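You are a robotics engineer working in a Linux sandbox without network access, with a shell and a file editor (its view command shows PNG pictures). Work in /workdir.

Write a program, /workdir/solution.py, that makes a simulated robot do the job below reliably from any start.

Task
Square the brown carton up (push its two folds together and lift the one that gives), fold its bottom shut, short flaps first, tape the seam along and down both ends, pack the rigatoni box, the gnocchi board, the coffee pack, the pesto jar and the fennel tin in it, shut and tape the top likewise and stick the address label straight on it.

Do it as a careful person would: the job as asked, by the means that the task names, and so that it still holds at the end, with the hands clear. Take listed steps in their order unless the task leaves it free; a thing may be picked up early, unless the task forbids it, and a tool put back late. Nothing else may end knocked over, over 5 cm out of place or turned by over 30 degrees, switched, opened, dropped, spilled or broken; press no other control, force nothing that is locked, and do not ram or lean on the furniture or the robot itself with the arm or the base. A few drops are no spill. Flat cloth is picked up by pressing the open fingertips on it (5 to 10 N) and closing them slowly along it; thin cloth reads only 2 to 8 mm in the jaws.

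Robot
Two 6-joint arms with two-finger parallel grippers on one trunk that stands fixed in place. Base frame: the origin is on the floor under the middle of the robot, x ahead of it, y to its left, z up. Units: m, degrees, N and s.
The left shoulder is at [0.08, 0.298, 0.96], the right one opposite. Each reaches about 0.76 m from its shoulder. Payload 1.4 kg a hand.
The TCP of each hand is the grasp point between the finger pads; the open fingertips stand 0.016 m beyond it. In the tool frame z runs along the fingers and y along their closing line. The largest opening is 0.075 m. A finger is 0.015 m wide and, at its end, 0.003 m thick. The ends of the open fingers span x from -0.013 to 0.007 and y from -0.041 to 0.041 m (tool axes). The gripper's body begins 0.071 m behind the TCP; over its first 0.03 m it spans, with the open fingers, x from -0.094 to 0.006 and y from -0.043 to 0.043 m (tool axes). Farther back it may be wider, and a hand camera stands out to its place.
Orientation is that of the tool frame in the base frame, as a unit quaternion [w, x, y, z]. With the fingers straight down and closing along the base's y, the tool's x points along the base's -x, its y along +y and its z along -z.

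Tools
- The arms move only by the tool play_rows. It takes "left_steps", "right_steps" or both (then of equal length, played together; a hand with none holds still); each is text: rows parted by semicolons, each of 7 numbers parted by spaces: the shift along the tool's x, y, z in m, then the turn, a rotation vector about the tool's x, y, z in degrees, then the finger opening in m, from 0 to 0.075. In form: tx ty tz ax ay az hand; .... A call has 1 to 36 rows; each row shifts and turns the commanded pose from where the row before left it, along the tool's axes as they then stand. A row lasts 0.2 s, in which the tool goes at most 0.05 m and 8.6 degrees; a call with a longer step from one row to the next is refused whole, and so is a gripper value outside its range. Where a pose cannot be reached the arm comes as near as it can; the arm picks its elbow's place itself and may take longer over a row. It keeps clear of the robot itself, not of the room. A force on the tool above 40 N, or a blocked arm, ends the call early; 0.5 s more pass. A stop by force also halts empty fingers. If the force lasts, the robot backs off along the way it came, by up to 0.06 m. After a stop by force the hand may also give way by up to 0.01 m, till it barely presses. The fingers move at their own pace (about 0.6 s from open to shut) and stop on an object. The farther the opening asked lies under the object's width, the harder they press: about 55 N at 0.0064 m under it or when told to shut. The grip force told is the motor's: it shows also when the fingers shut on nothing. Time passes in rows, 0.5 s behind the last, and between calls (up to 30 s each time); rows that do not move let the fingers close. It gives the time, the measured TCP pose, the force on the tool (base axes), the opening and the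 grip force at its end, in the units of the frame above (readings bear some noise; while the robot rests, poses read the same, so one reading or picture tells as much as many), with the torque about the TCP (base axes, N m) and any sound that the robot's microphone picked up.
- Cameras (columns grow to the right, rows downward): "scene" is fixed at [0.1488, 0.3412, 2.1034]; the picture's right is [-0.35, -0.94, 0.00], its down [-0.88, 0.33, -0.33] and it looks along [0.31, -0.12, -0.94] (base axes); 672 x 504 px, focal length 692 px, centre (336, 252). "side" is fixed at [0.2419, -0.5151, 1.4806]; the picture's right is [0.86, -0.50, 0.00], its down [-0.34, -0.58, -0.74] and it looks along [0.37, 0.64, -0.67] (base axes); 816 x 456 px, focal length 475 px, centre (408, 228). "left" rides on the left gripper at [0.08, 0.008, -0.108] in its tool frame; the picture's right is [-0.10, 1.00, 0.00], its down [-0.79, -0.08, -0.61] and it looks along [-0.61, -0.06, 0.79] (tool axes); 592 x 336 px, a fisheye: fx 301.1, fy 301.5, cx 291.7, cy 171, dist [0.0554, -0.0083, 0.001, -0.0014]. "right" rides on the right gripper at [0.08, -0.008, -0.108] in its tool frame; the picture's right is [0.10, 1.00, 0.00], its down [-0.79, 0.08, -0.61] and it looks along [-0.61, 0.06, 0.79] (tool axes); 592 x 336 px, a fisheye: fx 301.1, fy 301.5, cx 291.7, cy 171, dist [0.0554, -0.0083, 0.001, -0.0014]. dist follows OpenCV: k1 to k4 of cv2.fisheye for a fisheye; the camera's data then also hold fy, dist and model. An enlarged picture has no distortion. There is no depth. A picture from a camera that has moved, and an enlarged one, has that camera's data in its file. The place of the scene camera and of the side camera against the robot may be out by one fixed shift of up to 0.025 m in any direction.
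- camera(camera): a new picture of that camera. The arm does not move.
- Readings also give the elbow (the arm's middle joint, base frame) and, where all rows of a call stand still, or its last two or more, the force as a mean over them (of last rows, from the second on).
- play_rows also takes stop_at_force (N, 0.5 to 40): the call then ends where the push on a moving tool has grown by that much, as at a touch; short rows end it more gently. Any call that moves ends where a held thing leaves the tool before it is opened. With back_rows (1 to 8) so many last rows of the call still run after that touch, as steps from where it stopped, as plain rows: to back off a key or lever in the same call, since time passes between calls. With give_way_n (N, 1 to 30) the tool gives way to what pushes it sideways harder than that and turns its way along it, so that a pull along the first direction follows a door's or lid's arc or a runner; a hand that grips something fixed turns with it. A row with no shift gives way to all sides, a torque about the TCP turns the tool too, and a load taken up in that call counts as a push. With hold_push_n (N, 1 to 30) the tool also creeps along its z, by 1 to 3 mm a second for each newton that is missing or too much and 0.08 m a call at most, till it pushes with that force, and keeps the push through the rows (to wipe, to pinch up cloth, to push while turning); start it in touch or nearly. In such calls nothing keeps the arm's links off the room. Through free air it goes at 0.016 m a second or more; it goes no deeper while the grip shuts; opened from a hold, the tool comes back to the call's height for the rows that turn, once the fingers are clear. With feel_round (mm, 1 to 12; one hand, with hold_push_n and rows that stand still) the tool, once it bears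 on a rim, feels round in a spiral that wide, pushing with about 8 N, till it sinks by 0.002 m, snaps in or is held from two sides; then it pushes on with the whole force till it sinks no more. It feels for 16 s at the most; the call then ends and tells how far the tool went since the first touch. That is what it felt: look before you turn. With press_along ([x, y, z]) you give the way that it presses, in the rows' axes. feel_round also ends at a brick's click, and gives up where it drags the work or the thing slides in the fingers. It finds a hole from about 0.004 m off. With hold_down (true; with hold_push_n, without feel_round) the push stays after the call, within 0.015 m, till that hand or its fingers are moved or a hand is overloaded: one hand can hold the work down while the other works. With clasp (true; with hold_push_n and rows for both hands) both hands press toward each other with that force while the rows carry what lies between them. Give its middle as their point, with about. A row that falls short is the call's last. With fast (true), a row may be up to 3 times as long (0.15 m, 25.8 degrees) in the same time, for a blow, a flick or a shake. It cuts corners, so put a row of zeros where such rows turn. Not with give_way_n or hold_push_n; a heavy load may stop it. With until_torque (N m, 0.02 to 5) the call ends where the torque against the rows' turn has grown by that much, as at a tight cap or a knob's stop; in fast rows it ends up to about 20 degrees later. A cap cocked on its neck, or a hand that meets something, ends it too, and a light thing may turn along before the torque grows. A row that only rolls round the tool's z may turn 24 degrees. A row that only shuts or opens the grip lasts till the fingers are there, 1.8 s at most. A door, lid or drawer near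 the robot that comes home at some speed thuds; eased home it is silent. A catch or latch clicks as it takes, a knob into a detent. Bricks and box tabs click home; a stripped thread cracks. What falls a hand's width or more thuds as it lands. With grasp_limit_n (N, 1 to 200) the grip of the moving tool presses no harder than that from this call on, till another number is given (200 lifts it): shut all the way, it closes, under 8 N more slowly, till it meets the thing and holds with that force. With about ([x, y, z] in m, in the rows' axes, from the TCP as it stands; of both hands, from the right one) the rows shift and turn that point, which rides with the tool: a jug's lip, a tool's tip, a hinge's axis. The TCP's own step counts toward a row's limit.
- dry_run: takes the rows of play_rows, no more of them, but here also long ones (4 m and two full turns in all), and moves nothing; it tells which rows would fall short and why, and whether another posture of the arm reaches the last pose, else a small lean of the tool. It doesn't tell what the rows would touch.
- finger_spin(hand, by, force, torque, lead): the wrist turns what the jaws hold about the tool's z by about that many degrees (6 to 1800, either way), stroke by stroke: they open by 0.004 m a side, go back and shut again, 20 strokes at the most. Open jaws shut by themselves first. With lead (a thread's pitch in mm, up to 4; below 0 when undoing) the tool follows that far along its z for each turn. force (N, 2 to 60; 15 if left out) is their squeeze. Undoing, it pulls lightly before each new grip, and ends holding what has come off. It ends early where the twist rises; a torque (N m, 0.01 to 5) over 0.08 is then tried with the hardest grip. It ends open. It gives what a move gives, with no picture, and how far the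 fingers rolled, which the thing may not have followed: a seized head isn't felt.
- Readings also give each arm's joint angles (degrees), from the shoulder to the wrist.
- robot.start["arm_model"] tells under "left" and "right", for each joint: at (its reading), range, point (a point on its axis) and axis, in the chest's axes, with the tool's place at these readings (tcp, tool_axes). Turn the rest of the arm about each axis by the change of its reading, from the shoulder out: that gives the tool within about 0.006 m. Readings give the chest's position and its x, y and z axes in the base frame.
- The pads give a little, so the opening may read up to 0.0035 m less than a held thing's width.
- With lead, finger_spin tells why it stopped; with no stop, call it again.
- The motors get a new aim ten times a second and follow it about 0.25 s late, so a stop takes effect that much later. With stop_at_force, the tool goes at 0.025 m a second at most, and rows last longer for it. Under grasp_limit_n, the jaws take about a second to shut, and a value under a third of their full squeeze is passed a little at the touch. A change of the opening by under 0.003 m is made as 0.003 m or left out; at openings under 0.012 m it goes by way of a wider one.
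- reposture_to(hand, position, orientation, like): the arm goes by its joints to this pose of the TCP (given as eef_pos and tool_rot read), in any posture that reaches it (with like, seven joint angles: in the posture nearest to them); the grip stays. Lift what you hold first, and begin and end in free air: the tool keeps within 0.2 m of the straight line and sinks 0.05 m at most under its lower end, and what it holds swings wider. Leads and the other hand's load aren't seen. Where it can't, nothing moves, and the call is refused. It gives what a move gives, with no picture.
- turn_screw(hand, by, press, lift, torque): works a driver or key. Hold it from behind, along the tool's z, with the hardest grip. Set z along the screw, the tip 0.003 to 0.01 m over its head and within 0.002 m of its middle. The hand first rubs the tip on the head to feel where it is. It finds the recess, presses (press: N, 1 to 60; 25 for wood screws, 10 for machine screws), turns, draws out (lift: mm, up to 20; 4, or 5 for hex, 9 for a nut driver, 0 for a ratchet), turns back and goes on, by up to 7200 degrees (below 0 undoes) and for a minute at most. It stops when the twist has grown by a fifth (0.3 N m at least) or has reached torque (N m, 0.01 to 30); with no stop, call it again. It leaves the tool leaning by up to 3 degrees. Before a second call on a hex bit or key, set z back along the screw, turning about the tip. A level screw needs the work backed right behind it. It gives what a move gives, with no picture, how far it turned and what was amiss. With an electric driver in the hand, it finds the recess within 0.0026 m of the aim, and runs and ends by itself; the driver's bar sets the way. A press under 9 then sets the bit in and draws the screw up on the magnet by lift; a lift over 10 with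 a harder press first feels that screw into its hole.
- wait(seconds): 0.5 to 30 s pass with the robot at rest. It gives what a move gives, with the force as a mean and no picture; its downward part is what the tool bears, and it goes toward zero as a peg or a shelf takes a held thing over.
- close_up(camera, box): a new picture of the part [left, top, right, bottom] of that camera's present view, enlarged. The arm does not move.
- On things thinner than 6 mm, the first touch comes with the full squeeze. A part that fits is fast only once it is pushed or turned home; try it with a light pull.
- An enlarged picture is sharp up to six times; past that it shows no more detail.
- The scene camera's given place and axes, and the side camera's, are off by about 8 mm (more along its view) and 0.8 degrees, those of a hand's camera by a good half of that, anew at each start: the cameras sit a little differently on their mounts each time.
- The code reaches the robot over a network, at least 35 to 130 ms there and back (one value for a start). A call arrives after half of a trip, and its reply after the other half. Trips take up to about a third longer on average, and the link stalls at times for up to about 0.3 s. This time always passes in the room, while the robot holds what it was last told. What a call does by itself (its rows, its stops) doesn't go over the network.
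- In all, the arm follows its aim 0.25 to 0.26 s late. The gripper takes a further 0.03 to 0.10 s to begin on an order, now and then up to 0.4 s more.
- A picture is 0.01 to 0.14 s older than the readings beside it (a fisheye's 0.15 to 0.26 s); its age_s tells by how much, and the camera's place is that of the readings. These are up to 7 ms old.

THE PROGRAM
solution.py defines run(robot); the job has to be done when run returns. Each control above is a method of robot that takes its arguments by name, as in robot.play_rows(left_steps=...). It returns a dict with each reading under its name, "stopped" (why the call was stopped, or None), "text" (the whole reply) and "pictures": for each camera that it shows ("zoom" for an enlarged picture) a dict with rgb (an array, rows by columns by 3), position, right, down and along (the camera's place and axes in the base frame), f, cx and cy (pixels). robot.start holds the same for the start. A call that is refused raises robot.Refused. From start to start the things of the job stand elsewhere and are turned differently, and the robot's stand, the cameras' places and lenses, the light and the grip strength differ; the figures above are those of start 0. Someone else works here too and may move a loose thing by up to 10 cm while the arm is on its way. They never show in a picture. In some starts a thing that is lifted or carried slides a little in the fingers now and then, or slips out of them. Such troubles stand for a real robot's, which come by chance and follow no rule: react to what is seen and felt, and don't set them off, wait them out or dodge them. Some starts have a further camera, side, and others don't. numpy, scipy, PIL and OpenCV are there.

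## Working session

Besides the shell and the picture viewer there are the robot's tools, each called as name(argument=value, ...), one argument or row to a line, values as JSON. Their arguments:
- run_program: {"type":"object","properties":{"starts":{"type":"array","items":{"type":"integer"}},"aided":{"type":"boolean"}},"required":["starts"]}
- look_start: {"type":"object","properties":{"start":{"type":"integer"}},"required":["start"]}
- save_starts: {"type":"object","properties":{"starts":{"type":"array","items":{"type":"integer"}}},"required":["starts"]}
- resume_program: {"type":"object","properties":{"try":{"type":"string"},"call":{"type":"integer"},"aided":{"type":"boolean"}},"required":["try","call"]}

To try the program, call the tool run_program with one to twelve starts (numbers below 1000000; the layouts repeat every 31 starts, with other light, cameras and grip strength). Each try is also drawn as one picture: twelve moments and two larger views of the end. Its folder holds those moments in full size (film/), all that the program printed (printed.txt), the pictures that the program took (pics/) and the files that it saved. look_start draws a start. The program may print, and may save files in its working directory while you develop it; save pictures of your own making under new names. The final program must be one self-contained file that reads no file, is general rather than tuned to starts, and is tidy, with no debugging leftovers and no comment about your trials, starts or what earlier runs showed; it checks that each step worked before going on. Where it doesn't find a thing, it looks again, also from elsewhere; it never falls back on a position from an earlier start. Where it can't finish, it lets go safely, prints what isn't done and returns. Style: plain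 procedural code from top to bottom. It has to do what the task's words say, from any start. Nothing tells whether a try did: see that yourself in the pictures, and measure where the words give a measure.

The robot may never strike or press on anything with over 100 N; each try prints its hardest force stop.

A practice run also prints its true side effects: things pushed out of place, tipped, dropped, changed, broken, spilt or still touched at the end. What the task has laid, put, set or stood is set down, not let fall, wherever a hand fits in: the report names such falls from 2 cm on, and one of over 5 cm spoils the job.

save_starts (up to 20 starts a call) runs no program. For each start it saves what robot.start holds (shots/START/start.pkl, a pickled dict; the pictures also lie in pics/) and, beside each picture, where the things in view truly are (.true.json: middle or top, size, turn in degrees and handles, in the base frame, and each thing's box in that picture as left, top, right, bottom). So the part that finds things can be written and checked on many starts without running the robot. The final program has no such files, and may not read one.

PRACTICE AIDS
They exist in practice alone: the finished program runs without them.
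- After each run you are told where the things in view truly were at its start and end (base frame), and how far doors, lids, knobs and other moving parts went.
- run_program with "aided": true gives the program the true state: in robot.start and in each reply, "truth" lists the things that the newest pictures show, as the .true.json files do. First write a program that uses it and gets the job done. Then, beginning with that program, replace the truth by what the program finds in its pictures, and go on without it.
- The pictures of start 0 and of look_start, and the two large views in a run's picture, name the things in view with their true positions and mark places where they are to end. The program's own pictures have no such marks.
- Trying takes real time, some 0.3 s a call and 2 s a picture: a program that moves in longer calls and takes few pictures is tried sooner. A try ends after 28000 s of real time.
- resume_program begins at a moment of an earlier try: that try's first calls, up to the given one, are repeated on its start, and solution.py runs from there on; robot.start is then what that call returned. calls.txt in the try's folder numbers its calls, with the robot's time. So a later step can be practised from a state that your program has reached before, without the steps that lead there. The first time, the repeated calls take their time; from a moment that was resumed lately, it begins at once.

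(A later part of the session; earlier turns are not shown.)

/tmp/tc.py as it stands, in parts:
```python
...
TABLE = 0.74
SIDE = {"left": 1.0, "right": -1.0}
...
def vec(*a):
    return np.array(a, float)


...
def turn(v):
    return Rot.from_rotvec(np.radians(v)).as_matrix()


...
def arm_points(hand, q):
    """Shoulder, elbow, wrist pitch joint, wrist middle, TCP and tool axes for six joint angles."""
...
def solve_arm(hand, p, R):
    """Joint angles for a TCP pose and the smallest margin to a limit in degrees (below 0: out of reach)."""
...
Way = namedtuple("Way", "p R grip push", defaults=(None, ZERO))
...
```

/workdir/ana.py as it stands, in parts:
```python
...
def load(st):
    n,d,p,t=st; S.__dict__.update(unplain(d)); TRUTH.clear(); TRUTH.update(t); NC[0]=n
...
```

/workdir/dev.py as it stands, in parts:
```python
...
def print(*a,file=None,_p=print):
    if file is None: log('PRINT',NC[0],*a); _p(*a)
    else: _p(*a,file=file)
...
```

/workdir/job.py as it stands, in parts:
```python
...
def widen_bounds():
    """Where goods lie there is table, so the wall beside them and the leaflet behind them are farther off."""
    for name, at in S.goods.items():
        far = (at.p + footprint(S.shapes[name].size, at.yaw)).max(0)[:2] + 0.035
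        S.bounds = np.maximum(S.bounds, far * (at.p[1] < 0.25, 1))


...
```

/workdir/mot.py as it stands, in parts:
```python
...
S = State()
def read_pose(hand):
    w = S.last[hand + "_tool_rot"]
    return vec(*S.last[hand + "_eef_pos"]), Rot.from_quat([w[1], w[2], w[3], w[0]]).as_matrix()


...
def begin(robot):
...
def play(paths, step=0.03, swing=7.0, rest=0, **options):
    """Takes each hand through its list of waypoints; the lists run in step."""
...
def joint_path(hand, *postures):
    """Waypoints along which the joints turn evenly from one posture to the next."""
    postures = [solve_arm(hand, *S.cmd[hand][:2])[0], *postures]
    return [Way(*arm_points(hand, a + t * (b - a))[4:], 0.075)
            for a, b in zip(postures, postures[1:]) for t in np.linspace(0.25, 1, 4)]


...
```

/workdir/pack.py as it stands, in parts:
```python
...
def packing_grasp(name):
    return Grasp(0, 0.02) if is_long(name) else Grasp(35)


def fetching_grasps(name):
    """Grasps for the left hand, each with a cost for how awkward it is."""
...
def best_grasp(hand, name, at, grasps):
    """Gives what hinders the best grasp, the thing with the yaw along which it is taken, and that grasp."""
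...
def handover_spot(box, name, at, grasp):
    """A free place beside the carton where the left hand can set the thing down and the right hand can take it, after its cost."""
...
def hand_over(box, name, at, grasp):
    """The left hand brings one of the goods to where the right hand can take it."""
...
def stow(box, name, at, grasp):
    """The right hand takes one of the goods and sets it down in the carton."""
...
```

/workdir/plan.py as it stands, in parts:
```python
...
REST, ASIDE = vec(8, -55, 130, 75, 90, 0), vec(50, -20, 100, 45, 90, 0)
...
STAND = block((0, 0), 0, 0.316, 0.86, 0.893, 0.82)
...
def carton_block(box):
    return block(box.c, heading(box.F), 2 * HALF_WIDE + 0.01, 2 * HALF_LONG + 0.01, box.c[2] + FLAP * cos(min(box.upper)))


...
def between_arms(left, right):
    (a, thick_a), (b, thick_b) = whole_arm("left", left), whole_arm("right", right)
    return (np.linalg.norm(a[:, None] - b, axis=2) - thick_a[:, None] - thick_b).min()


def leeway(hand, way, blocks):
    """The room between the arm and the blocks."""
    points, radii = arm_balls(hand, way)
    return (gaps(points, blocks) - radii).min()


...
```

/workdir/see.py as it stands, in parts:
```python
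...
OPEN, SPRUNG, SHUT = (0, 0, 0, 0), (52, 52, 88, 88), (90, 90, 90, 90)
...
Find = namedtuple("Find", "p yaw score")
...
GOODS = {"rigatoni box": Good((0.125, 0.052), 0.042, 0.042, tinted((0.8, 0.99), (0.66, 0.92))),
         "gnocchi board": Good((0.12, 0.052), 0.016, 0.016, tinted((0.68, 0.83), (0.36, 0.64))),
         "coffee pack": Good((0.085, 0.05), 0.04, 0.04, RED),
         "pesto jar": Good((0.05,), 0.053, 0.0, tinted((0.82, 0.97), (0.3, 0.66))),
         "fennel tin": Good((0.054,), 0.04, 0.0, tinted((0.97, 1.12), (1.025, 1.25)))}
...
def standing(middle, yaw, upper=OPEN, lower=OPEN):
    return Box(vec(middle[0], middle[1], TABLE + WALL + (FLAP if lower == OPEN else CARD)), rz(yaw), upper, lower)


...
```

```bash
cd /workdir; cat dry.py | head -150; cat h3.py; cat f4.py; awk 'NR>=325 && NR<=400' runs/079_start139/calls.txt | tr '\n' ';' | cut -c1-2500
```

```text
# kinematic dry run: dry.py exp.py [layouts]
import sys,os,pickle,json,glob,subprocess
import numpy as np
subprocess.run(['python3','build.py',sys.argv[1]]); src=open('solution.py').read()
def things(n):
    T={}
    for x in glob.glob('/workdir/shots/%d/pics/*.true.json'%n): T.update({t['name']:t for t in json.load(open(x))['things']})
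    return T
exec(open('lay.py').read().split('def corners')[0].split('\n',1)[1].replace("'shots/","'/workdir/shots/"))
D="/tmp/dry%d"%os.getpid(); os.makedirs(D,exist_ok=True); os.chdir(D)
def vec(*a): return np.array(a,float)
for n in ([int(a) for a in sys.argv[2:]] or range(31)):
    G={}; exec(src,G); rz=G['rz']; Rot=G['Rot']; S=G['S']; T=things(n)
    for f in glob.glob('*'): os.remove(f)
    class Fake:
        Refused=KeyError
        def __init__(s):
            s.start=pickle.load(open('/workdir/shots/%d/start.pkl'%n,'rb')); s.r={k:v for k,v in s.start.items() if k not in('pictures','truth')}; s.r.update(text='heard: rip',stopped=None)
        def play_rows(s,**a):
            for h in G['SIDE']:
                if h+'_steps' in a:
                    p,R=S.sent[h]; q=Rot.from_matrix(R).as_quat(); rows=a[h+'_steps'].split(';')
                    s.r[h+'_eef_pos']=list(p); s.r[h+'_tool_rot']=[q[3],*q[:3]]; s.r[h+'_grip_width']=float(rows[-1].split()[-1]) or 0.022
            s.r['time_s']=round(s.r['time_s']+0.2*len(rows)+0.6,1); return dict(s.r)
        def wait(s,seconds): s.r['time_s']+=seconds; return dict(s.r)
    c=T['brown carton']; yaw=c['yaw']+90
    flat=G['lying'](vec(*c['centre'])-0.085*rz(yaw)@G['Y'],yaw,2)
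    lab=T['address label']; edge={0:.32,3:.315,5:.165,7:.21,9:.22,10:.27,14:.365,19:.18,24:.16,28:.215}.get(n,max(0.16,min(c['centre'][0]-0.17,lab['centre'][0]-0.42)))
    def study():
        G['play']({h:G['joint_path'](h,G['REST']) for h in G['SIDE']}); S.gauge=(np.eye(3),0,0)
        k=[len(G['study_postures'](h,flat)) for h in G['SIDE']] if os.environ.get('POST') else [10]
        if min(k)<10: G['log']('postures',k)
        return flat
    def survey(b):
        S.gun_grasp=G['GUN_GRASP']; S.roller=-G['GUN_GRASP'].T@G['HANDLE']; S.edge=edge; S.goods={g:G['Find'](vec(*T[g]['centre'][:2],0.74+T[g]['size'][2]),T[g]['yaw'],2) for g in G['GOODS']}
        S.label=G['Find'](vec(*lab['centre']),lab['yaw']+90,2); S.gun=G['Find'](vec(edge+0.25,min(-0.36,max(-0.51,c['centre'][1]-0.41)),0.792),10,2)
        S.bounds=vec(max(0.55,S.edge+0.38),0.44); G['widen_bounds']()
    def locate(*guesses):
        box=guesses[0]; G['watch'](box); G['log']('at','%.0f,%.0f/%.0f'%(*G['middle_of'](box)[:2]*100,G['heading'](box.F))) if np.abs(box.c-getattr(S,'was',0)).max()>0.001 else 0; S.was=box.c; S.around=[G['carton_block'](box)]; return G['Fit'](1,box,G['shape_of'](box))
    def find_gun(close): G['look_at']('right',S.gun.p+vec(-0.07,-0.012,0),0.29,(-80,100),S.around); return S.gun
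    G.update(study_carton=study,survey=survey,locate=locate,find_gun=find_gun,snap=lambda *a,**k:None,peek=lambda *a,**k:None,mark=lambda *a:None,feel=lambda *a,**k:0.012,effort=lambda h:S.cmd[h].push,snapshot=lambda:0)
    G['survey_goods']=lambda b:0
    if os.path.exists('/workdir/dry2.py'): exec(open('/workdir/dry2.py').read())
    G['run'](Fake())
    L=open('log.txt').read().split('\n'); W={}
    for l in L:
        if l.startswith('EASED'):
            w=l.split(); k=w[1][0]+':'+w[3][:8]; v=(int(w[-2][:-3]),int(w[-1][:-2])); W[k]=tuple(np.maximum(W.get(k,(0,0)),v))
    if len(sys.argv)==3: print('\n'.join(L))
    else: print(n,' '.join(l[3:].replace('  ',' ') for l in L if l.startswith('at ')),'|',' '.join('%s %d/%d'%(k,*v) for k,v in W.items() if k[2:]!='watch' and v[0]+v[1]>11),' '.join(l[5:] for l in L if l.startswith('plan') or l.startswith('room') and int(l.split()[1])>int(l.split()[2])),*[l for l in L if not l.startswith(('l ','r ','handle','sunk','left','plan','END','EASED','at ','survey','gun','END','drop','edge','far wall','  short','  long',' c','cut','again','hover','w ','in ','label','stuck','spot','room','up','on ','over','back','still','marks'))])
def main(robot):
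    restore(robot); PEEK[0]=("hang","shifted")
    if NC[0]>100:
        real=tip_over, lack_ahead
        globals().update(tip_over=lambda *a:0, lack_ahead=lambda b:0)
        box=stand_on_flaps(lying((0.439,-0.099),1))
        globals().update(tip_over=real[0], lack_ahead=real[1])
    else:
        box=stand_on_flaps(S.box)
    box=fold_flaps(box); inspect(box,'end')
def main(robot):
    PEEK[0]=("hang","hooked","pinch","taken","label0","label1","label2","label3","half","down")
    whole(robot)
325 623.0 s reposture_to;326 623.9 s reposture_to;327 624.0 s camera;328 624.9 s close_up;329 629.8 s play_rows;330 631.9 s play_rows;331 632.0 s camera;332 634.3 s play_rows;333 637.1 s play_rows;334 638.2 s play_rows;335 639.2 s play_rows;336 640.9 s wait;337 641.9 s play_rows;338 643.3 s play_rows;339 644.6 s play_rows;340 645.8 s play_rows;341 647.9 s play_rows;342 650.3 s play_rows;343 652.6 s play_rows;344 657.9 s play_rows;345 658.7 s reposture_to;346 659.5 s reposture_to;347 659.7 s camera;348 661.1 s close_up;349 666.1 s play_rows;350 668.2 s play_rows;351 668.3 s camera;352 670.5 s play_rows;353 673.4 s play_rows;354 674.5 s play_rows;355 675.6 s play_rows;356 677.2 s wait;357 678.1 s play_rows;358 679.5 s play_rows;359 680.8 s play_rows;360 682.0 s play_rows;361 684.3 s play_rows;362 686.8 s play_rows;363 689.0 s play_rows;364 694.3 s play_rows;365 695.4 s reposture_to;366 696.2 s reposture_to;367 696.3 s camera;368 697.2 s close_up;369 702.2 s play_rows;370 704.2 s play_rows;371 704.4 s camera;372 706.6 s play_rows;373 709.3 s play_rows;374 710.3 s play_rows;375 711.4 s play_rows;376 713.0 s wait;377 714.0 s play_rows;378 715.5 s play_rows;379 716.7 s play_rows;380 718.0 s play_rows;381 720.0 s play_rows;382 722.1 s play_rows;383 724.3 s play_rows;384 729.6 s play_rows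;385 730.4 s reposture_to;386 731.3 s reposture_to;387 731.4 s camera;388 732.0 s close_up;389 737.0 s play_rows;390 739.0 s play_rows;391 739.1 s camera;392 741.4 s play_rows;393 744.2 s play_rows;394 745.3 s play_rows;395 746.3 s play_rows;396 748.0 s wait;397 749.0 s play_rows;398 750.4 s play_rows;399 751.7 s play_rows;400 752.9 s play_rows;
```

```bash
cd /workdir; sed -n '78,97p' mot.py; sed -n '/^def doubt/,/^def study_postures/p' job.py | head -120; cat dry2.py; sed -n '/^def widen_bounds/,/^$/p' job.py; grep -n "^LIMITS" -A2 kin.py
```

```text
def tip(p, R, grip=None, push=ZERO):
    """The waypoint that puts the middle between the fingertips at p."""
    return Way(p - R @ TIP, R, grip, push)


def blend(a, b, t):
    return Way(a.p + t * (b.p - a.p), a.R @ turn(t * turn_of(a.R.T @ b.R)), b.grip, a.push + t * (b.push - a.push))


def eased(hand, p, R, spare=3.0):
    """The pose, turned about the working point or drawn in as little as keeps the joints off their ends."""
    point = p + R @ S.point[hand]
    for _ in range(40):
        q = solve_arm(hand, point - R @ S.point[hand], R)[0]
        allowed = np.clip(q, LIMITS[:, 0] + spare, LIMITS[:, 1] - spare)
        shoulder, _, pitch, _, _, R = arm_points(hand, allowed)
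        if q[2] < 28:
            axis = np.cross(pitch - point, shoulder - point)
            if np.linalg.norm(axis) > 0.04:
                R = turn(unit(axis)) @ R
def doubt(place, name):
    """Breaks a move off for a new look, unless such a look has just shown the thing at this same place."""
    if np.linalg.norm(place - S.doubted) > 0.005:
        S.doubted = place
        raise Stopped("the %s is not where it was seen" % name)


def both(pairs):
    return {h: [pair[h] for pair in pairs] for h in SIDE}


def set_down(hand, way):
    """Lowers what the hand holds to just under the waypoint, or till it is felt to stand: it may have slid in the fingers."""
    for up in (0.012, -0.0025):
        if S.last[hand + "_ft_force"][2] < 14 or pose(hand)[0][2] < S.cmd[hand].p[2] + 0.005:
            play({hand: [raised(way, up)]}, step=0.008, rest=1)


def put_back(hand):
    """Sets what the hand holds down where it was taken."""
    source, here = S.sources[hand], Way(*pose(hand), 0)
    if np.linalg.norm((source.p - here.p)[:2]) > 0.03:
        high = 1.0 if hand == "right" else 0.85
        play({hand: [raised(here, max(0.08, high - here.p[2]))]}, step=0.015)
        play({hand: swing_path(hand, raised(source, high - source.p[2]))}, step=0.02, swing=5)
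    play({hand: [raised(source, 0.028)]}, step=0.02)
    set_down(hand, source)


def back_off():
    """Puts back what the hands hold, opens them and draws them back and up."""
    call("wait", seconds=1)
    for hand in SIDE:
        with suppress(Stopped):
            if hand in S.sources and width(hand) > 0.015:
                put_back(hand)
        unload(hand)
        way = Way(*pose(hand), max(S.cmd[hand].grip, min(0.075, width(hand) + 0.015)))
        with suppress(Stopped):
            if np.linalg.norm(way.p - arm_points(hand, REST)[4]) > 0.1:
                play({hand: [S.cmd[hand]._replace(grip=way.grip)]}, rest=2)
                paths = [[drawn_back(way, 0.6 * by), raised(drawn_back(way, by), max(0.02, 0.96 - way.p[2]))] for by in (0.07, 0.03, 0)]
                for path in sorted(paths, key=lambda path: strain([{hand: way} for way in path]) // 8):
                    with suppress(Stopped):
                        play({hand: path}, step=0.015)
                        break


def unload(hand):
    S.point[hand], S.load[hand] = TIP, (0.0, ZERO)
    S.sources.pop(hand, None)


def tried(action, *args):
    """Runs an action; if a move of it is stopped, the hands back off."""
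    try:
        action(*args)
        return True
    except Stopped as why:
        print("Stopped:", why)
        back_off()
        return False


def study_postures(hand, box, count=10):
def find_goods(box,errands): G['go_to_rest'](); return [n for n in G['GOODS'] if n not in S.packed]
def find_label(pic,p,half,level):
    if level>0.83: return G['Find'](p,G['heading'](S.box.F)+90,2)
    return G['Find'](vec(*lab['centre']),G['wrap'](2*lab['yaw']+180)/2,2 if half!=0.01 else 0)
def find_gun(close):
    if close: G['look_at']('right',S.gun.p+vec(-0.07,-0.032,0),0.32,(-80,100),S.around)
    return S.gun
_sv=G['survey']
def survey2(b): _sv(b); S.gun_home=S.gun
G.update(find_goods=find_goods,fit_carton=lambda p,b:G['Fit'](1,b,0),find_good=lambda pic,n,p,*a,**k:G['Find'](p,min(S.goods.values(),key=lambda g:np.linalg.norm(g.p-p)).yaw,2),packed=lambda p:0,versus=lambda *a:'',shot=lambda *a,**k:0,
  find_label=find_label,find_handle=lambda pic,p:G['Find'](p-rz(10)@vec(.128,.024,0),10,2),find_gun=find_gun,survey=survey2,is_taped=lambda b:1,

  width=lambda h:{'take_good':0.05,'take_label':0}.get(sys._getframe(1).f_code.co_name,0.022))
_c=G['call']
def call(*a,**k):
    import traceback
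    r=_c(*a,**k); S.heard+='snap'*any(f.name=='cut_tape' for f in traceback.extract_stack()); return r
G['call']=call
G['pose']=lambda h:S.cmd[h][:2] if hasattr(S,'cmd') else G['read_pose'](h)
G['find_roller']=lambda box,along:(-0.002,(G['contact']('right')-box.c)[2]-G['TOP']+0.005,0.9)
def widen_bounds():
    """Where goods lie there is table, so the wall beside them and the leaflet behind them are farther off."""
    for name, at in S.goods.items():
        far = (at.p + footprint(S.shapes[name].size, at.yaw)).max(0)[:2] + 0.035
        S.bounds = np.maximum(S.bounds, far * (at.p[1] < 0.25, 1))

10:LIMITS = np.array([[-148, 173], [-88, 118], [2, 175], [-88, 88], [2, 178], [-118, 118]], float)
11-DOWN = np.diag([-1.0, 1.0, -1.0])
12-WRIST_TO_TCP = np.array([0.044, 0.0, 0.1664])
```

```bash
cd /workdir; cat build.py; cat dev.py | head -150; ls runs/079_start139/pics | head -80 | tr '\n' ' '
```

```text
import sys,base64,zlib,pickle,os,glob
# usage: build.py exp.py [run_start markname|call]...
parts=open('parts.txt').read().split()
s=''.join(open(f).read() for f in parts)+open('dev.py').read()
R={}
for run,at in zip(sys.argv[2::2],sys.argv[3::2]):
    d=glob.glob('runs/%03d_*'%int(run.split('_')[0]))
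    d=[x for x in d if '_' not in run or x.endswith('start'+run.split('_')[1])][0]
    if at.isdigit():
        f=open(d+'/states.pkl','rb'); st=None
        while True:
            try: x=pickle.load(f)
            except EOFError: break
            if x[0]<=int(at): st=x
        b=pickle.dumps(st)
    else: b=open(d+'/mark_%s.pkl'%at,'rb').read()
    n=pickle.loads(b)[0]; t=[float(l.split()[1]) for l in open(d+'/calls.txt') if l.split() and l.split()[0]==str(n)]
    R[t[0] if t else 0]=base64.b64encode(zlib.compress(b)).decode(); print('resume',d,'at call',n,t)
s+='RESUME=%r\n'%R
s+=open('x.py').read()+open(sys.argv[1]).read()
compile(s,'solution.py','exec'); open('solution.py','w').write(s)

import time, pickle, base64, zlib, traceback
from PIL import Image
np.set_printoptions(precision=3, suppress=True, linewidth=200)
NC=[0]; TRUTH={}; WARNED={}; PEEK=[()]; NP=[0]; PICS0={}
def log(*a):
    with open('log.txt','a') as f: print(*a,file=f)
def print(*a,file=None,_p=print):
    if file is None: log('PRINT',NC[0],*a); _p(*a)
    else: _p(*a,file=file)
def force(hand): return vec(*S.last.get(hand+'_mean force', S.last[hand+'_ft_force']))
_call=call
def call(tool,**args):
    t=time.time()
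    r=_call(tool,**args); NC[0]+=1
    with open('trace.txt','a') as f:
        s='%d %s t=%s real=%.1f '%(NC[0],tool,S.last['time_s'],time.time()-t)+str({k:v for k,v in args.items() if not k.endswith('_steps')})
        for h in SIDE:
            if h+'_steps' in args:
                p,R=pose(h); s+='\n    %s cmd %s err %s rot %s ff %s F %s w %.4f q %s'%(h[0],contact(h,S.cmd[h]).round(3),((contact(h)-contact(h,S.cmd[h]))*1000).round(0),turn_of(R@S.cmd[h][1].T).round(0),S.cmd[h].push.round(0),force(h).round(0),width(h),S.last[h+'_joint angles'])
        extra=[l for l in r['text'].split('\n') if l and not l.startswith(('left_','right_','chest','time_s','right joints allow','left joints allow','stops so far','head pan'))]
        if tool not in('camera','close_up') and (extra or r['stopped']):
            s+='\n    !! %s %s'%(r['stopped'],extra)
            if r['stopped'] or any(not e.startswith('heard: rip') for e in extra): log('!!',NC[0],(r['stopped'] or ' | '.join(extra))[:110])
        print(s,file=f)
    if 'truth' in r: TRUTH.update({t['name']:dict(t,call=NC[0]) for t in r['truth']})
    return r
def plain(v):
    if isinstance(v,tuple) and type(v).__name__=='Good': return ('GD',[(d,k) for d in('GOODS','TOPPLED') for k,x in globals()[d].items() if x is v][0])
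    if isinstance(v,tuple) and hasattr(v,'_fields'): return ('NT',type(v).__name__,tuple(v))
    if isinstance(v,dict): return {k:(np.zeros(x.shape[:2]+(0,),np.uint8) if k in('rgb','red') else plain(x)) for k,x in v.items()}
    return v
def unplain(v):
    if isinstance(v,tuple) and len(v)==2 and isinstance(v[0],str) and v[0]=='GD': return globals()[v[1][0]][v[1][1]]
    if isinstance(v,tuple) and len(v)==3 and isinstance(v[0],str) and v[0]=='NT': return globals()[v[1]](*v[2])
    if isinstance(v,dict): return {k:unplain(x) for k,x in v.items()}
    return v
def snapshot():
    if not PICS0: PICS0.update(plain(S.robot.start['pictures']))
    return NC[0],{k:plain(v) for k,v in S.__dict__.items() if k not in('robot','last')},PICS0,TRUTH
_play=play
def play(*a,**k):
    try: _play(*a,**k)
    except Stopped:
        peek('STOP',1); raise
    with open('states.pkl','ab') as f: pickle.dump(snapshot(),f)
def save(pic,name):
    Image.fromarray(np.ascontiguousarray(pic['rgb'])).save(name+'.png')
    pickle.dump({k:v for k,v in pic.items() if k!='rgb'},open(name+'.pkl','wb'))
def shot(name,cam,P=None,half=0.2):
    snapshot(); cam=cam if cam in PICS0 else 'scene'; full=PICS0[cam]
    if P is None or cam in SIDE: p=call('camera',camera=cam)['pictures'][cam]
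    else:
        H,W=full['rgb'].shape[:2]; u,v=np.clip(project(full,P),20,(W-20,H-20)); r=half*full['f']/np.linalg.norm(P-full['position'])
        p=call('close_up',camera=cam,box=[int(max(0,u-r)),int(max(0,v-r*H/W)),int(min(W,u+r)),int(min(H,v+r*H/W))])['pictures']['zoom']
    save(p,name); return p
def mark(name):
    pickle.dump(snapshot(),open('mark_%s.pkl'%name,'wb')); log('<%s %d %.0fs>'%(name,NC[0],S.last['time_s']))
def restore(robot):
    n,d,p,t=pickle.loads(zlib.decompress(base64.b64decode(RESUME[min(RESUME,key=lambda t:abs(t-robot.start.get('time_s',0)))])))
    NC[0]=n; S.heard=""; S.firmer=0; S.shapes=dict(GOODS); S.gun_taken=False; S.carried=None; S.__dict__.update(unplain(d)); PICS0.update(p); TRUTH.update(t); S.robot=robot
    S.last=robot.start; S.gun_home=getattr(S,'gun_home',S.gun)
    if 'left_eef_pos' not in S.last: call('wait',seconds=0.5)
def truly(name):
    t=TRUTH.get(name); return t and t['call']>NC[0]-3 and Find(gauge(t['centre']),t['yaw']+bearing(S.gauge[0]@X),t['tilt'])
def versus(name,at,odd=0):
    t=truly(name)
    if odd and at.score>1.42 and (not t or np.linalg.norm((at.p-t.p)[:2])<0.008): return ''
    return '%s %.2f'%(name[:3],at.score)+(' e%s %.0f'%(((at.p-t.p)[:2]*1000).round(0),wrap(2*(at.yaw-t.yaw))/2) if t else '')
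def inspect(box,tag):
    shot(tag+'_l','left'); shot(tag+'_r','right'); shot(tag+'_s','scene',box.c,0.18)
def angles():
    return ' '.join('%s=%.0f'%(''.join(w[0] for w in n.split()[2:]),t['now']) for n,t in sorted(TRUTH.items()) if 'now' in t and t['call']>NC[0]-4 and (abs(t['now'])>1.5) and not n.endswith(('left wall','back wall')))
_eased=eased
def eased(hand,p,R,spare=3.0):
    p1,R1=_eased(hand,p,R,spare); d=np.linalg.norm(turn_of(R1@R.T)); e=np.linalg.norm(p1+R1@S.point[hand]-p-R@S.point[hand])*1000
    if d+e>8 and d+e>WARNED.get((hand,NC[0]),(0,))[0]: WARNED[hand,NC[0]]=(d+e,'%s %s %s %.0fdeg %.0fmm'%([f.name for f in traceback.extract_stack() if f.name not in('play','command','eased','travel','swing_path','guide','<genexpr>','<dictcomp>')][-1],p.round(2),solve_arm(hand,p,R)[0].round(0),d,e))
    return p1,R1
def peek(n,always=0,c=None,half=0.36):
    NP[0]+=1
    if always or PEEK[0] is None or n in PEEK[0]:
        shot('p%03d_%s'%(NC[0],n),'side',getattr(S,'focus',vec(0.42,-0.07,0.86)) if c is None else c,half); log('%d:%s'%(NC[0],n),*([angles()] if always else []))
def gauge(p):
    G,a,b=S.gauge; return b+G@(vec(*p)-a)
_study_carton=study_carton
def study_carton():
    snapshot(); TRUTH.update({t['name']:dict(t,call=0) for t in S.robot.start.get('truth',[])})
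    box=_study_carton(); S.gauge=(np.eye(3),ZERO,ZERO)
    if 'brown carton' in TRUTH:
        c=TRUTH['brown carton']; F=rz(c['yaw']+90); S.gauge=(rz(heading(box.F))@F.T,vec(*c['centre'][:2],0)-0.085*F@Y,middle_of(box)*vec(1,1,0))
    log('cal',(S.gauge[2]-S.gauge[1])*1000,'%.1f'%bearing(S.gauge[0]@X),[S.errors[h][:6].round(1) for h in SIDE]); return box
_carton_pictures=carton_pictures; KEPT=[None]
def carton_pictures(box):
    KEPT[0]=_carton_pictures(box); return KEPT[0]
def packed(pic): return dict({k:v for k,v in pic.items() if k not in('raw','red')},rgb=cv2.imencode('.png',np.clip(np.where(pic['rgb']>0,np.maximum(pic['rgb'],2),0),0,255).astype(np.uint8))[1])
_locate=locate
def locate(*guesses):
    box=guesses[0]; s=''; tm=None; r=None
    try: r=_locate(*guesses)
    finally: pickle.dump(([packed(p) for p in KEPT[0]],[tuple(b) for b in guesses],dict(TRUTH),S.gauge,NC[0]),open('loc_%03d.pkl'%NC[0],'wb'))
    m=middle_of(r.box); S.focus=m; k=[all(np.all(a==b) for a,b in zip(g[2:],r.box[2:])) and is_lying(g)==is_lying(r.box) for g in guesses].index(True)
    s='%.0f,%.0f/%.0f'%(*m[:2]*100,heading(r.box.F))+(' g%d'%k if k else '')+' s%.2f'%r.support
    if np.linalg.norm((r.box.c-box.c)[:2])>0.012: s+=' off %s'%((r.box.c-box.c)[:2]*1000).round(0)
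    if abs(r.shape[0]-90)>6: s+=' a%.0f'%r.shape[0]
    if 0<r.box.upper[1]<90: s+=' %s'%r.shape[1:3].round(0)
    new={k:t for k,t in TRUTH.items() if t['call']>NC[0]-4}
    for p,q in (('brown carton','brown carton back wall'),('brown carton left wall','brown carton right wall')):
        if p in new and q in new: tm=gauge((vec(*new[p]['centre'])+new[q]['centre'])/2)
    if tm is not None and np.linalg.norm((m-tm)[:2])>0.004: s+=' ERR %s'%((m-tm)*1000).round(0)
    a=[w for w in angles().split() if not any(lo<=float(w.split('=')[1])<=hi for lo,hi in ((-4,4),(50,55),(85,93)))]
    log('L%d'%NC[0],s,*a); return r
EASY=dict(unclasp=26,clasp=26,take_good=27,stow=27)
def report():
    W={}
    for k,v in WARNED.items(): W[k[0],v[1].split()[0]]=max(W.get((k[0],v[1].split()[0]),(0,)),(v[0],k[1],v[1]))
    for k,v in W.items():
        if k[1]!='watch' and v[0]>EASY.get(k[1],14): log('EASED',k[0],*v[1:])
    WARNED.clear()
whole=run
def run(robot):
    try: main(robot)
    except (Stopped,Unfinished) as e: log('FAIL',type(e).__name__,str(e)[:60],[f.name for f in traceback.extract_tb(e.__traceback__)][2:5])
    except Exception: log(traceback.format_exc()[-700:])
    report(); log('END',NC[0],S.last['time_s'])
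000_left.json 000_left.png 000_right.json 000_right.png 000_scene.json 000_scene.png 000_side.json 000_side.png 002_scene.json 002_scene.png 003_zoom.json 003_zoom.png 007_left.json 007_left.png 009_left.json 009_left.png 011_left.json 011_left.png 014_left.json 014_left.png 016_left.json 016_left.png 018_left.json 018_left.png 021_left.json 021_left.png 023_left.json 023_left.png 026_left.json 026_left.png 028_left.json 028_left.png 033_right.json 033_right.png 036_right.json 036_right.png 038_right.json 038_right.png 041_right.json 041_right.png 043_right.json 043_right.png 045_right.json 045_right.png 048_right.json 048_right.png 050_right.json 050_right.png 052_right.json 052_right.png 055_right.json 055_right.png 057_zoom.json 057_zoom.png 059_scene.json 059_scene.png 061_scene.json 061_scene.png 062_scene.json 062_scene.png 071_zoom.json 071_zoom.png 072_left.json 072_left.png 073_right.json 073_right.png 087_zoom.json 087_zoom.png 088_left.json 088_left.png 089_right.json 089_right.png 103_zoom.json 103_zoom.png 104_left.json 104_left.png 105_right.json 105_right.png 116_zoom.json 116_zoom.png 
```

```bash
cd /workdir; export OMP_NUM_THREADS=1 OPENBLAS_NUM_THREADS=1; sed -n '1,76p' mot.py; cat > hk.py <<'E'
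# offline: hand_over rows for a good at a place
import sys,pickle,numpy as np
src=''.join(open(f).read() for f in open('parts.txt').read().split())
G={'log':lambda *a:0,'peek':lambda *a,**k:0,'mark':lambda *a:0}; exec(src,G); globals().update({k:v for k,v in G.items() if not k.startswith('__')})
np.set_printoptions(precision=3,suppress=True,linewidth=200)
ROWS=[]
class Fake:
    Refused=KeyError
    def __init__(s):
        s.start=pickle.load(open('shots/15/start.pkl','rb')); s.r={k:v for k,v in s.start.items() if k not in('pictures','truth')}; s.r.update(text='',stopped=None)
    def play_rows(s,**a):
        for h in SIDE:
            if h+'_steps' in a:
                p,R=s.at.get(h) or read_pose(h); L=[]
                for r in a[h+'_steps'].split(';'):
                    v=np.array(r.split(),float); p=p+R@v[:3]; R=R@turn(v[3:6]); L.append((p,*solve_arm(h,p,R),R))
                s.at[h]=(p,R); ROWS.append((h,sys._getframe(3).f_code.co_name,sys._getframe(3).f_lineno,L))
                q=Rot.from_matrix(R).as_quat(); s.r[h+'_eef_pos']=list(p); s.r[h+'_tool_rot']=[q[3],*q[:3]]; s.r[h+'_grip_width']=float(v[-1]) or 0.05
        return dict(s.r)
    def wait(s,seconds): return dict(s.r)
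def setup(goods,edge=0.24,at=(0.424,-0.184),yaw=4):
    f=Fake(); f.at={}; begin(f); play({h:joint_path(h,REST) for h in SIDE})
    S.edge=edge; S.shapes=dict(GOODS); S.goods={g:Find(vec(x,y,TABLE+GOODS[g].height),a,2) for g,(x,y,a) in goods.items()}
    S.label=Find(vec(0.707,-0.294,0.815),-6,2); S.gun=Find(vec(0.46,-0.49,0.792),10,2); S.bounds=vec(max(0.55,edge+0.38),0.44); widen_bounds()
    box=standing(at,yaw,lower=SHUT); S.around=[carton_block(box)]; S.packed=[]
    G['snap']=lambda *a,**k:None; G['find_good']=lambda pic,n,p,*a,**k:Find(p,min(S.goods.values(),key=lambda g:np.linalg.norm(g.p-p)).yaw,2)
    G['pose']=lambda h:S.cmd[h][:2]
    del ROWS[:]
    return box
if __name__=='__main__':
    box=setup({'pesto jar':(0.275,0.296,0)}); n='pesto jar'
    pl=best_grasp('left',n,S.goods[n],fetching_grasps(n)); print(pl, handover_spot(box,n,*pl[1:]))
    hand_over(box,n,*pl[1:])
    for h,f,l,L in ROWS:
        print(h,f,l)
        for p,q,m,R in L: print('   ',p,q.round(0),round(m,1))
E
python3 hk.py | head -120
```

```text
STIFFNESS = vec(380, 430, 230, 23, 13, 11)
TIP = vec(-0.003, 0.0, 0.016)
ZERO = np.zeros(3)
Way = namedtuple("Way", "p R grip push", defaults=(None, ZERO))


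class State:
    """What the program knows: the robot, its last reply and the commanded poses."""


class Stopped(Exception):
    """A move did not get through."""


class Unfinished(Exception):
    """A step of the job cannot be done."""


S = State()


def read_pose(hand):
    w = S.last[hand + "_tool_rot"]
    return vec(*S.last[hand + "_eef_pos"]), Rot.from_quat([w[1], w[2], w[3], w[0]]).as_matrix()


def offset_pose(hand, p, R, offsets):
    """The pose that the tool has when the joints stand so many degrees further."""
    q = solve_arm(hand, p, R)[0]
    p0, R0 = arm_points(hand, q)[4:]
    p1, R1 = arm_points(hand, q + offsets)[4:]
    return p + p1 - p0, R1 @ R0.T @ R


def true_pose(hand, p, R, errors):
    """Where the tool is when it reads so. The errors begin with six of the joints and three of the arm's place."""
    p, R = offset_pose(hand, p, R, errors[:6])
    return p + errors[6:9], R


def pose(hand):
    return true_pose(hand, *read_pose(hand), S.errors[hand])


def width(hand):
    return S.last[hand + "_grip_width"]


def call(tool, **args):
    reply = getattr(S.robot, tool)(**args)
    if "left_eef_pos" in reply:
        S.last = reply
    S.heard += "".join(line for line in reply["text"].splitlines() if line.startswith("heard"))
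    return reply


def begin(robot):
    S.robot, S.last = robot, robot.start
    S.errors = {"left": np.zeros(15), "right": np.zeros(15), "scene": np.zeros(6)}
    S.white, S.adrift, S.sources, S.heard = {}, set(), {}, ""
    S.load = {h: (0.0, ZERO) for h in SIDE}
    S.point, S.into = {h: TIP for h in SIDE}, ZERO
    S.first = {h: read_pose(h) for h in SIDE}
    S.sent = dict(S.first)
    S.goods, S.shapes, S.packed, S.label, S.around, S.doubted = {}, dict(GOODS), [], None, [], ZERO
    S.gun, S.gun_home, S.gun_taken, S.firmer = None, None, False, 0
    S.edge, S.bounds = 0.0, vec(0.55, 0.44)
    S.cmd = {h: Way(*pose(h), 0.075) for h in SIDE}


def tool(azimuth, tilt=0.0, roll=0.0):
    """Tool axes: fingers down, leant by tilt so that they point along the azimuth, rolled about themselves."""
    return rz(azimuth) @ ry(-tilt) @ DOWN @ rz(roll)

(np.float64(0.0), Find(p=array([0.275, 0.296, 0.793]), yaw=np.float64(-61.065845027561586), score=2), Grasp(tilt=15, offset=0.0, twist=0.0, lean=0.0)) (np.float64(0.04999999999999977), Find(p=array([0.38 , 0.048, 0.793]), yaw=-20, score=0))
left travel 312
    [0.174 0.286 1.002] [  7. -51. 129.  74.  89.  -5.] 14.0
    [0.183 0.287 1.001] [  7. -48. 129.  73.  88. -10.] 14.8
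    [0.191 0.289 0.998] [  6. -45. 128.  72.  87. -15.] 15.9
    [0.199 0.29  0.994] [  5. -41. 128.  71.  86. -20.] 16.8
    [0.208 0.293 0.989] [  4. -38. 128.  70.  85. -26.] 18.0
    [0.216 0.295 0.983] [  3. -35. 128.  69.  84. -31.] 19.1
    [0.225 0.297 0.975] [  2. -32. 128.  67.  82. -36.] 20.6
    [0.233 0.299 0.967] [  1. -29. 128.  66.  81. -42.] 21.9
    [0.241 0.302 0.956] [  0. -26. 129.  64.  80. -47.] 23.7
    [0.25  0.305 0.946] [ -1. -22. 129.  63.  79. -53.] 25.4
    [0.258 0.309 0.933] [ -2. -19. 130.  60.  78. -58.] 27.6
    [0.266 0.312 0.92 ] [ -3. -15. 130.  58.  76. -64.] 29.6
left take_good 2124
    [0.266 0.312 0.893] [ -3. -14. 135.  52.  76. -64.] 36.3
    [0.266 0.312 0.866] [ -3. -11. 140.  44.  76. -64.] 35.1
    [0.266 0.312 0.839] [ -3.  -7. 144.  37.  76. -64.] 31.0
    [0.266 0.312 0.839] [ -3.  -7. 144.  37.  76. -64.] 31.0
left take_good 2133
    [0.267 0.31  0.83 ] [ -3.  -6. 145.  34.  77. -63.] 29.9
    [0.269 0.307 0.82 ] [ -2.  -4. 146.  31.  77. -62.] 28.8
    [0.27  0.305 0.81 ] [ -2.  -2. 147.  27.  77. -62.] 27.9
    [0.271 0.303 0.801] [ -1.   1. 148.  24.  77. -61.] 27.0
    [0.273 0.301 0.791] [ -0.   3. 149.  21.  77. -60.] 26.3
    [0.274 0.298 0.781] [  0.   5. 149.  18.  77. -60.] 25.7
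    [0.275 0.296 0.772] [  1.   8. 150.  15.  77. -59.] 25.2
    [0.275 0.296 0.772] [  1.   8. 150.  15.  77. -59.] 25.2
left take_good 2136
    [0.275 0.296 0.772] [  1.   8. 150.  15.  77. -59.] 25.2
    [0.275 0.296 0.772] [  1.   8. 150.  15.  77. -59.] 25.2
left hand_over 2152
    [0.276 0.296 0.782] [  1.   6. 149.  18.  77. -59.] 26.0
    [0.276 0.296 0.792] [  1.   3. 148.  21.  77. -59.] 26.9
    [0.276 0.296 0.802] [  1.   1. 147.  24.  77. -59.] 27.9
left hand_over 2159
    [0.276 0.296 0.802] [  1.   1. 147.  24.  77. -59.] 27.9
    [0.276 0.296 0.802] [  1.   1. 147.  24.  77. -59.] 27.9
    [0.29  0.282 0.802] [  5.   5. 143.  24.  79. -52.] 31.6
    [0.305 0.268 0.802] [  8.   8. 139.  24.  80. -46.] 35.7
    [0.318 0.251 0.802] [ 11.  11. 135.  24.  82. -39.] 39.5
    [0.331 0.234 0.802] [ 14.  14. 131.  24.  83. -33.] 43.8
    [0.342 0.214 0.802] [ 18.  17. 127.  25.  85. -26.] 47.6
    [0.353 0.194 0.803] [ 21.  20. 123.  26.  86. -20.] 51.8
    [0.361 0.172 0.803] [ 24.  23. 119.  26.  87. -13.] 55.6
    [0.368 0.149 0.803] [ 26.  25. 115.  27.  89.  -7.] 59.8
    [0.372 0.133 0.803] [ 29.  27. 113.  28.  90.  -3.] 60.4
    [0.375 0.116 0.803] [ 31.  29. 110.  28.  91.   1.] 59.8
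    [0.378 0.1   0.803] [ 32.  30. 107.  29.  92.   5.] 59.0
    [0.379 0.082 0.802] [ 34.  32. 105.  29.  93.   9.] 58.5
    [0.38  0.065 0.802] [ 36.  34. 102.  30.  94.  14.] 57.9
    [0.381 0.047 0.802] [38. 35. 99. 31. 95. 18.] 57.1
    [0.381 0.047 0.798] [ 38.  36. 100.  30.  95.  18.] 57.8
left set_down 985
    [0.381 0.047 0.791] [ 38.  37. 100.  29.  95.  18.] 59.1
    [0.381 0.047 0.784] [ 38.  37. 101.  28.  95.  18.] 60.4
    [0.381 0.047 0.784] [ 38.  37. 101.  28.  95.  18.] 60.4
left set_down 985
    [0.381 0.047 0.777] [ 38.  38. 101.  26.  95.  18.] 61.7
    [0.381 0.047 0.77 ] [ 38.  39. 101.  25.  95.  18.] 62.9
    [0.381 0.047 0.77 ] [ 38.  39. 101.  25.  95.  18.] 62.9
left let_go 2144
    [0.38  0.047 0.769] [ 38.  39. 101.  25.  95.  18.] 62.9
    [0.38  0.047 0.769] [ 38.  39. 101.  25.  95.  18.] 62.9
    [0.38  0.047 0.769] [ 38.  39. 101.  25.  95.  18.] 62.9
left hand_over 2163
    [0.374 0.05  0.793] [ 39.  35. 102.  29.  95.  18.] 59.3
    [0.368 0.052 0.818] [ 39.  31. 102.  33.  95.  18.] 55.5
    [0.367 0.052 0.844] [ 39.  29. 100.  38.  95.  18.] 50.4
    [0.367 0.052 0.869] [39. 26. 97. 43. 95. 18.] 45.2
    [0.366 0.052 0.895] [39. 25. 93. 48. 95. 18.] 39.9
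    [0.366 0.053 0.921] [39. 23. 89. 54. 95. 18.] 34.4
    [0.365 0.053 0.947] [39. 23. 84. 59. 95. 18.] 28.8
```

```bash
cd /workdir; ls runs/079_start139/pics | grep png | awk -F_ '$1>=270' | tr '\n' ' '; echo; awk 'NR>=285 && NR<=328' runs/079_start139/calls.txt | tr '\n' ';'; python3 - <<'E'
import json,glob
for f in sorted(glob.glob('/workdir/runs/079_start139/pics/*_right.json')+glob.glob('/workdir/runs/079_start139/pics/*_left.json')):
    n=int(f.split('/')[-1][:3])
    if 280<n<420:
        d=json.load(open(f)); print(f.split('/')[-1],d['position'],d['along'])
E
```

```text
270_zoom.png 271_left.png 272_right.png 282_zoom.png 283_left.png 284_right.png 286_scene.png 288_scene.png 290_zoom.png 293_right.png 298_scene.png 300_scene.png 302_zoom.png 305_right.png 322_scene.png 323_zoom.png 325_zoom.png 326_left.png 327_right.png 331_right.png 348_scene.png 349_zoom.png 352_right.png 369_scene.png 370_zoom.png 373_right.png 390_scene.png 391_zoom.png 394_right.png 411_scene.png 412_zoom.png 415_right.png 431_scene.png 432_zoom.png 435_right.png 451_scene.png 452_zoom.png 455_left.png 465_scene.png 467_scene.png 469_zoom.png 472_right.png 484_scene.png 485_zoom.png 488_left.png 498_scene.png 499_zoom.png 502_right.png 514_scene.png 515_zoom.png 518_left.png 528_scene.png 530_scene.png 532_left.png 533_scene.png 535_zoom.png 538_right.png 550_scene.png 551_zoom.png 554_left.png 564_scene.png 565_zoom.png 568_right.png 580_scene.png 
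285 549.4 s close_up;286 549.5 s camera;287 549.7 s camera;288 553.3 s play_rows;289 558.1 s play_rows;290 560.1 s play_rows;291 560.2 s camera;292 562.5 s play_rows;293 565.4 s play_rows;294 566.4 s play_rows;295 567.5 s play_rows;296 569.1 s wait;297 569.9 s play_rows;298 571.4 s play_rows;299 572.6 s play_rows;300 573.9 s play_rows;301 575.9 s play_rows;302 578.4 s play_rows;303 580.6 s play_rows;304 585.9 s play_rows;305 586.7 s reposture_to;306 587.6 s reposture_to;307 587.7 s camera;308 588.4 s close_up;309 593.4 s play_rows;310 595.5 s play_rows;311 595.6 s camera;312 597.9 s play_rows;313 600.5 s play_rows;314 601.5 s play_rows;315 602.6 s play_rows;316 604.2 s wait;317 605.3 s play_rows;318 606.7 s play_rows;319 608.0 s play_rows;320 609.2 s play_rows;321 611.5 s play_rows;322 613.9 s play_rows;323 616.6 s play_rows;324 622.1 s play_rows;325 623.0 s reposture_to;326 623.9 s reposture_to;327 624.0 s camera;328 624.9 s close_up;283_left.json [0.3167, 0.1672, 1.0366] [0.3292, -0.8509, -0.4094]
284_right.json [0.3135, -0.4998, 1.0375] [0.3835, 0.8441, -0.3747]
293_right.json [0.2528, 0.0614, 0.875] [0.4184, 0.8738, -0.2479]
305_right.json [0.2152, 0.1262, 0.8751] [0.2908, 0.9237, -0.2496]
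326_left.json [0.3018, 0.1693, 1.0405] [0.3312, -0.8472, -0.4153]
327_right.json [0.3032, -0.4992, 1.0401] [0.3865, 0.8361, -0.3892]
331_right.json [0.2178, 0.1341, 0.8769] [0.2889, 0.9241, -0.2503]
352_right.json [0.2193, 0.1378, 0.8775] [0.2911, 0.9229, -0.252]
373_right.json [0.221, 0.1383, 0.8756] [0.2921, 0.9229, -0.2506]
394_right.json [0.2204, 0.1384, 0.8758] [0.2888, 0.9227, -0.2555]
415_right.json [0.2205, 0.1407, 0.8756] [0.2889, 0.9237, -0.2516]
```

```bash
cd /workdir; export OMP_NUM_THREADS=1 OPENBLAS_NUM_THREADS=1; cp solution.py tidy12.py; cat > hk2.py <<'E'
from hk import *
box=setup({'pesto jar':(0.275,0.296,0)}); n='pesto jar'
pl=best_grasp('right',n,S.goods[n],[(0,packing_grasp(n))]); print(pl)
rest=Way(*arm_points('left',REST)[4:],0.075)
G['width']=lambda h:0.05
stow(box,n,*pl[1:])
for h,f,l,L in ROWS[:7]:
    print(h,f,l)
    for p,q,m,R in L: print('   ',p,q.round(0),round(m,1),'%.3f'%between_arms(rest,Way(p,R,0.05)),'%.3f'%leeway('right',Way(p,R,0.05),[STAND]))
E
python3 hk2.py; cat > solution.py <<'E'
import numpy as np
from scipy.spatial.transform import Rotation as Rot
def run(robot):
    r=robot.start
    w=r['right_tool_rot']; R=Rot.from_quat([w[1],w[2],w[3],w[0]]).as_matrix()
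    print(r['text'])
    d=R.T@np.array([0,0,0.028])
    rows=';'.join(['%.4f %.4f %.4f 0 0 0 0'%tuple(d)]*8)
    print(robot.dry_run(right_steps=rows)['text'])
    print(robot.play_rows(right_steps=rows)['text'])
    robot.camera(camera='scene')
E
```

```text
(np.float64(0.14429373539731927), Find(p=array([0.275, 0.296, 0.793]), yaw=np.float64(70.16368655103182), score=2), Grasp(tilt=35, offset=0.0, twist=0.0, lean=0.0))
right travel 312
    [ 0.19  -0.27   1.002] [ 14. -50. 130.  69.  91.   2.] 18.6 0.423 0.099
    [ 0.214 -0.256  1.002] [ 17. -45. 129.  64.  91.   1.] 24.0 0.408 0.108
    [ 0.238 -0.241  1.002] [ 18. -39. 128.  59.  90.   0.] 29.0 0.396 0.120
    [ 0.257 -0.218  1.002] [ 23. -34. 126.  55.  91.   1.] 33.4 0.375 0.132
    [ 0.276 -0.194  1.002] [ 26. -28. 124.  51.  90.   1.] 37.4 0.356 0.133
    [ 0.296 -0.171  1.002] [ 29. -22. 121.  47.  90.  -0.] 40.9 0.338 0.134
    [ 0.307 -0.14   1.001] [ 33. -17. 118.  44.  90.   1.] 43.7 0.312 0.135
    [ 0.319 -0.11   1.001] [ 36. -12. 115.  42.  90.   1.] 46.1 0.288 0.139
    [ 0.331 -0.08   1.001] [ 39.  -6. 110.  40.  90.  -0.] 48.0 0.265 0.144
    [ 0.333 -0.053  1.001] [ 42.  -2. 107.  39.  90.   0.] 49.1 0.242 0.145
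    [ 0.336 -0.026  1.001] [ 45.   1. 103.  38.  90.   1.] 49.9 0.220 0.147
    [0.338 0.    1.   ] [47.  6. 99. 38. 90.  0.] 50.4 0.199 0.149
    [0.34  0.027 1.   ] [49. 10. 95. 37. 90. -0.] 50.5 0.179 0.151
    [0.334 0.056 1.   ] [52. 13. 91. 37. 90.  0.] 50.5 0.153 0.149
    [0.328 0.084 1.   ] [55. 18. 86. 38. 90.  0.] 50.2 0.129 0.148
    [0.323 0.113 1.   ] [58. 22. 80. 39. 90.  0.] 49.4 0.106 0.146
    [0.317 0.142 0.999] [60. 27. 73. 40. 90. -0.] 48.1 0.087 0.144
    [0.303 0.171 1.   ] [63. 33. 63. 45. 90.  0.] 42.9 0.064 0.142
    [0.289 0.2   1.   ] [65. 41. 49. 52. 90.  0.] 24.9 0.046 0.141
    [0.275 0.229 1.   ] [68. 51. 31. 60. 90.  0.] 5.9 0.026 0.132
    [0.261 0.257 0.998] [70. 51. 34. 53. 90. -0.] 8.4 0.011 0.121
right take_good 2124
    [0.261 0.258 0.971] [70. 54. 34. 53. 90. -0.] 8.1 0.016 0.101
    [0.261 0.258 0.943] [70. 58. 32. 54. 90. -0.] 6.5 0.014 0.086
    [0.261 0.258 0.915] [70. 57. 39. 49. 90. -0.] 12.6 0.013 0.066
    [0.261 0.258 0.886] [70. 56. 47. 42. 90. -0.] 21.9 0.022 0.048
    [0.261 0.258 0.858] [70. 57. 53. 35. 90. -0.] 29.7 0.020 0.039
    [0.261 0.258 0.829] [70. 58. 57. 30. 90. -0.] 35.9 0.028 0.038
    [0.261 0.258 0.829] [70. 58. 57. 30. 90. -0.] 35.9 0.028 0.038
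right take_good 2133
    [0.263 0.264 0.821] [70. 60. 54. 30. 90. -0.] 31.7 0.030 0.040
    [0.265 0.269 0.813] [70. 63. 51. 31. 90. -0.] 27.4 0.032 0.042
    [0.267 0.274 0.805] [70. 65. 48. 31. 90. -0.] 22.9 0.033 0.044
    [0.269 0.28  0.796] [70. 68. 44. 32. 90. -0.] 18.2 0.031 0.046
    [0.271 0.285 0.788] [70. 71. 40. 34. 90. -0.] 13.4 0.031 0.048
    [0.273 0.291 0.78 ] [70. 75. 35. 35. 90. -0.] 8.5 0.031 0.050
    [0.275 0.296 0.772] [70. 77. 33. 34. 90. -0.] 7.5 0.035 0.052
    [0.275 0.296 0.772] [70. 77. 33. 34. 90. -0.] 7.5 0.035 0.052
right take_good 2136
    [0.275 0.296 0.772] [70. 77. 33. 34. 90. -0.] 7.5 0.035 0.052
    [0.275 0.296 0.772] [70. 77. 33. 34. 90. -0.] 7.5 0.035 0.052
right stow 2191
    [0.275 0.297 0.783] [70. 76. 32. 35. 90. -0.] 6.8 0.031 0.052
    [0.275 0.297 0.793] [70. 76. 31. 37. 90. -0.] 5.9 0.028 0.052
right stow 2192
    [0.275 0.297 0.822] [70. 72. 32. 39. 90. -0.] 6.4 0.023 0.052
    [0.275 0.297 0.851] [70. 70. 30. 41. 90. -0.] 5.5 0.010 0.051
    [0.275 0.296 0.88 ] [70. 66. 33. 41. 90. -0.] 7.4 0.009 0.053
    [0.275 0.296 0.908] [70. 62. 34. 41. 90. -0.] 8.0 0.018 0.061
    [0.275 0.296 0.937] [70. 60. 33. 43. 90. -0.] 7.2 0.013 0.075
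    [0.275 0.295 0.965] [70. 59. 30. 45. 90. -0.] 5.2 0.017 0.092
    [0.275 0.295 0.994] [70. 55. 32. 44. 90. -0.] 6.3 0.018 0.109
right stow 2193
    [0.29  0.28  0.994] [68. 56. 29. 48. 89. -3.] 4.4 0.034 0.124
    [0.305 0.264 0.995] [67. 54. 32. 48. 88. -6.] 6.4 0.050 0.137
    [0.32  0.249 0.996] [65. 52. 34. 49. 87. -9.] 7.7 0.064 0.151
    [0.335 0.233 0.995] [ 62.  46.  47.  41.  86. -12.] 21.9 0.076 0.161
    [0.348 0.216 0.996] [ 60.  43.  51.  41.  85. -15.] 26.9 0.087 0.173
    [0.36  0.199 0.996] [ 58.  41.  54.  40.  83. -18.] 31.4 0.099 0.185
    [0.372 0.182 0.996] [ 56.  39.  56.  40.  82. -21.] 35.4 0.110 0.197
    [0.384 0.166 0.996] [ 54.  38.  58.  41.  81. -24.] 38.8 0.123 0.210
    [0.393 0.148 0.996] [ 52.  36.  62.  40.  80. -27.] 44.2 0.136 0.218
    [0.402 0.13  0.996] [ 50.  34.  64.  40.  79. -30.] 47.6 0.149 0.225
    [0.411 0.113 0.996] [ 48.  33.  66.  41.  78. -33.] 47.3 0.164 0.231
    [0.42  0.095 0.996] [ 46.  31.  68.  41.  77. -36.] 46.9 0.179 0.239
    [0.426 0.077 0.997] [ 44.  29.  71.  41.  75. -39.] 47.0 0.193 0.243
    [0.432 0.06  0.997] [ 42.  28.  73.  41.  74. -42.] 46.8 0.207 0.248
    [0.438 0.042 0.997] [ 40.  26.  75.  42.  73. -45.] 46.4 0.222 0.253
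    [0.444 0.024 0.997] [ 38.  25.  77.  42.  72. -48.] 45.9 0.238 0.258
    [0.449 0.    0.997] [ 35.  22.  80.  42.  70. -52.] 45.7 0.257 0.261
    [ 0.453 -0.023  0.997] [ 32.  20.  83.  43.  68. -56.] 45.2 0.277 0.264
    [ 0.457 -0.047  0.997] [ 29.  19.  85.  44.  67. -60.] 44.3 0.297 0.267
    [ 0.457 -0.069  0.997] [ 26.  16.  88.  44.  65. -65.] 43.9 0.316 0.267
    [ 0.457 -0.092  0.997] [ 23.  14.  90.  45.  63. -69.] 43.2 0.335 0.267
    [ 0.457 -0.115  0.997] [ 19.  13.  92.  46.  61. -74.] 42.0 0.355 0.266
    [ 0.457 -0.115  0.997] [ 19.  13.  92.  46.  61. -74.] 42.0 0.355 0.266
```

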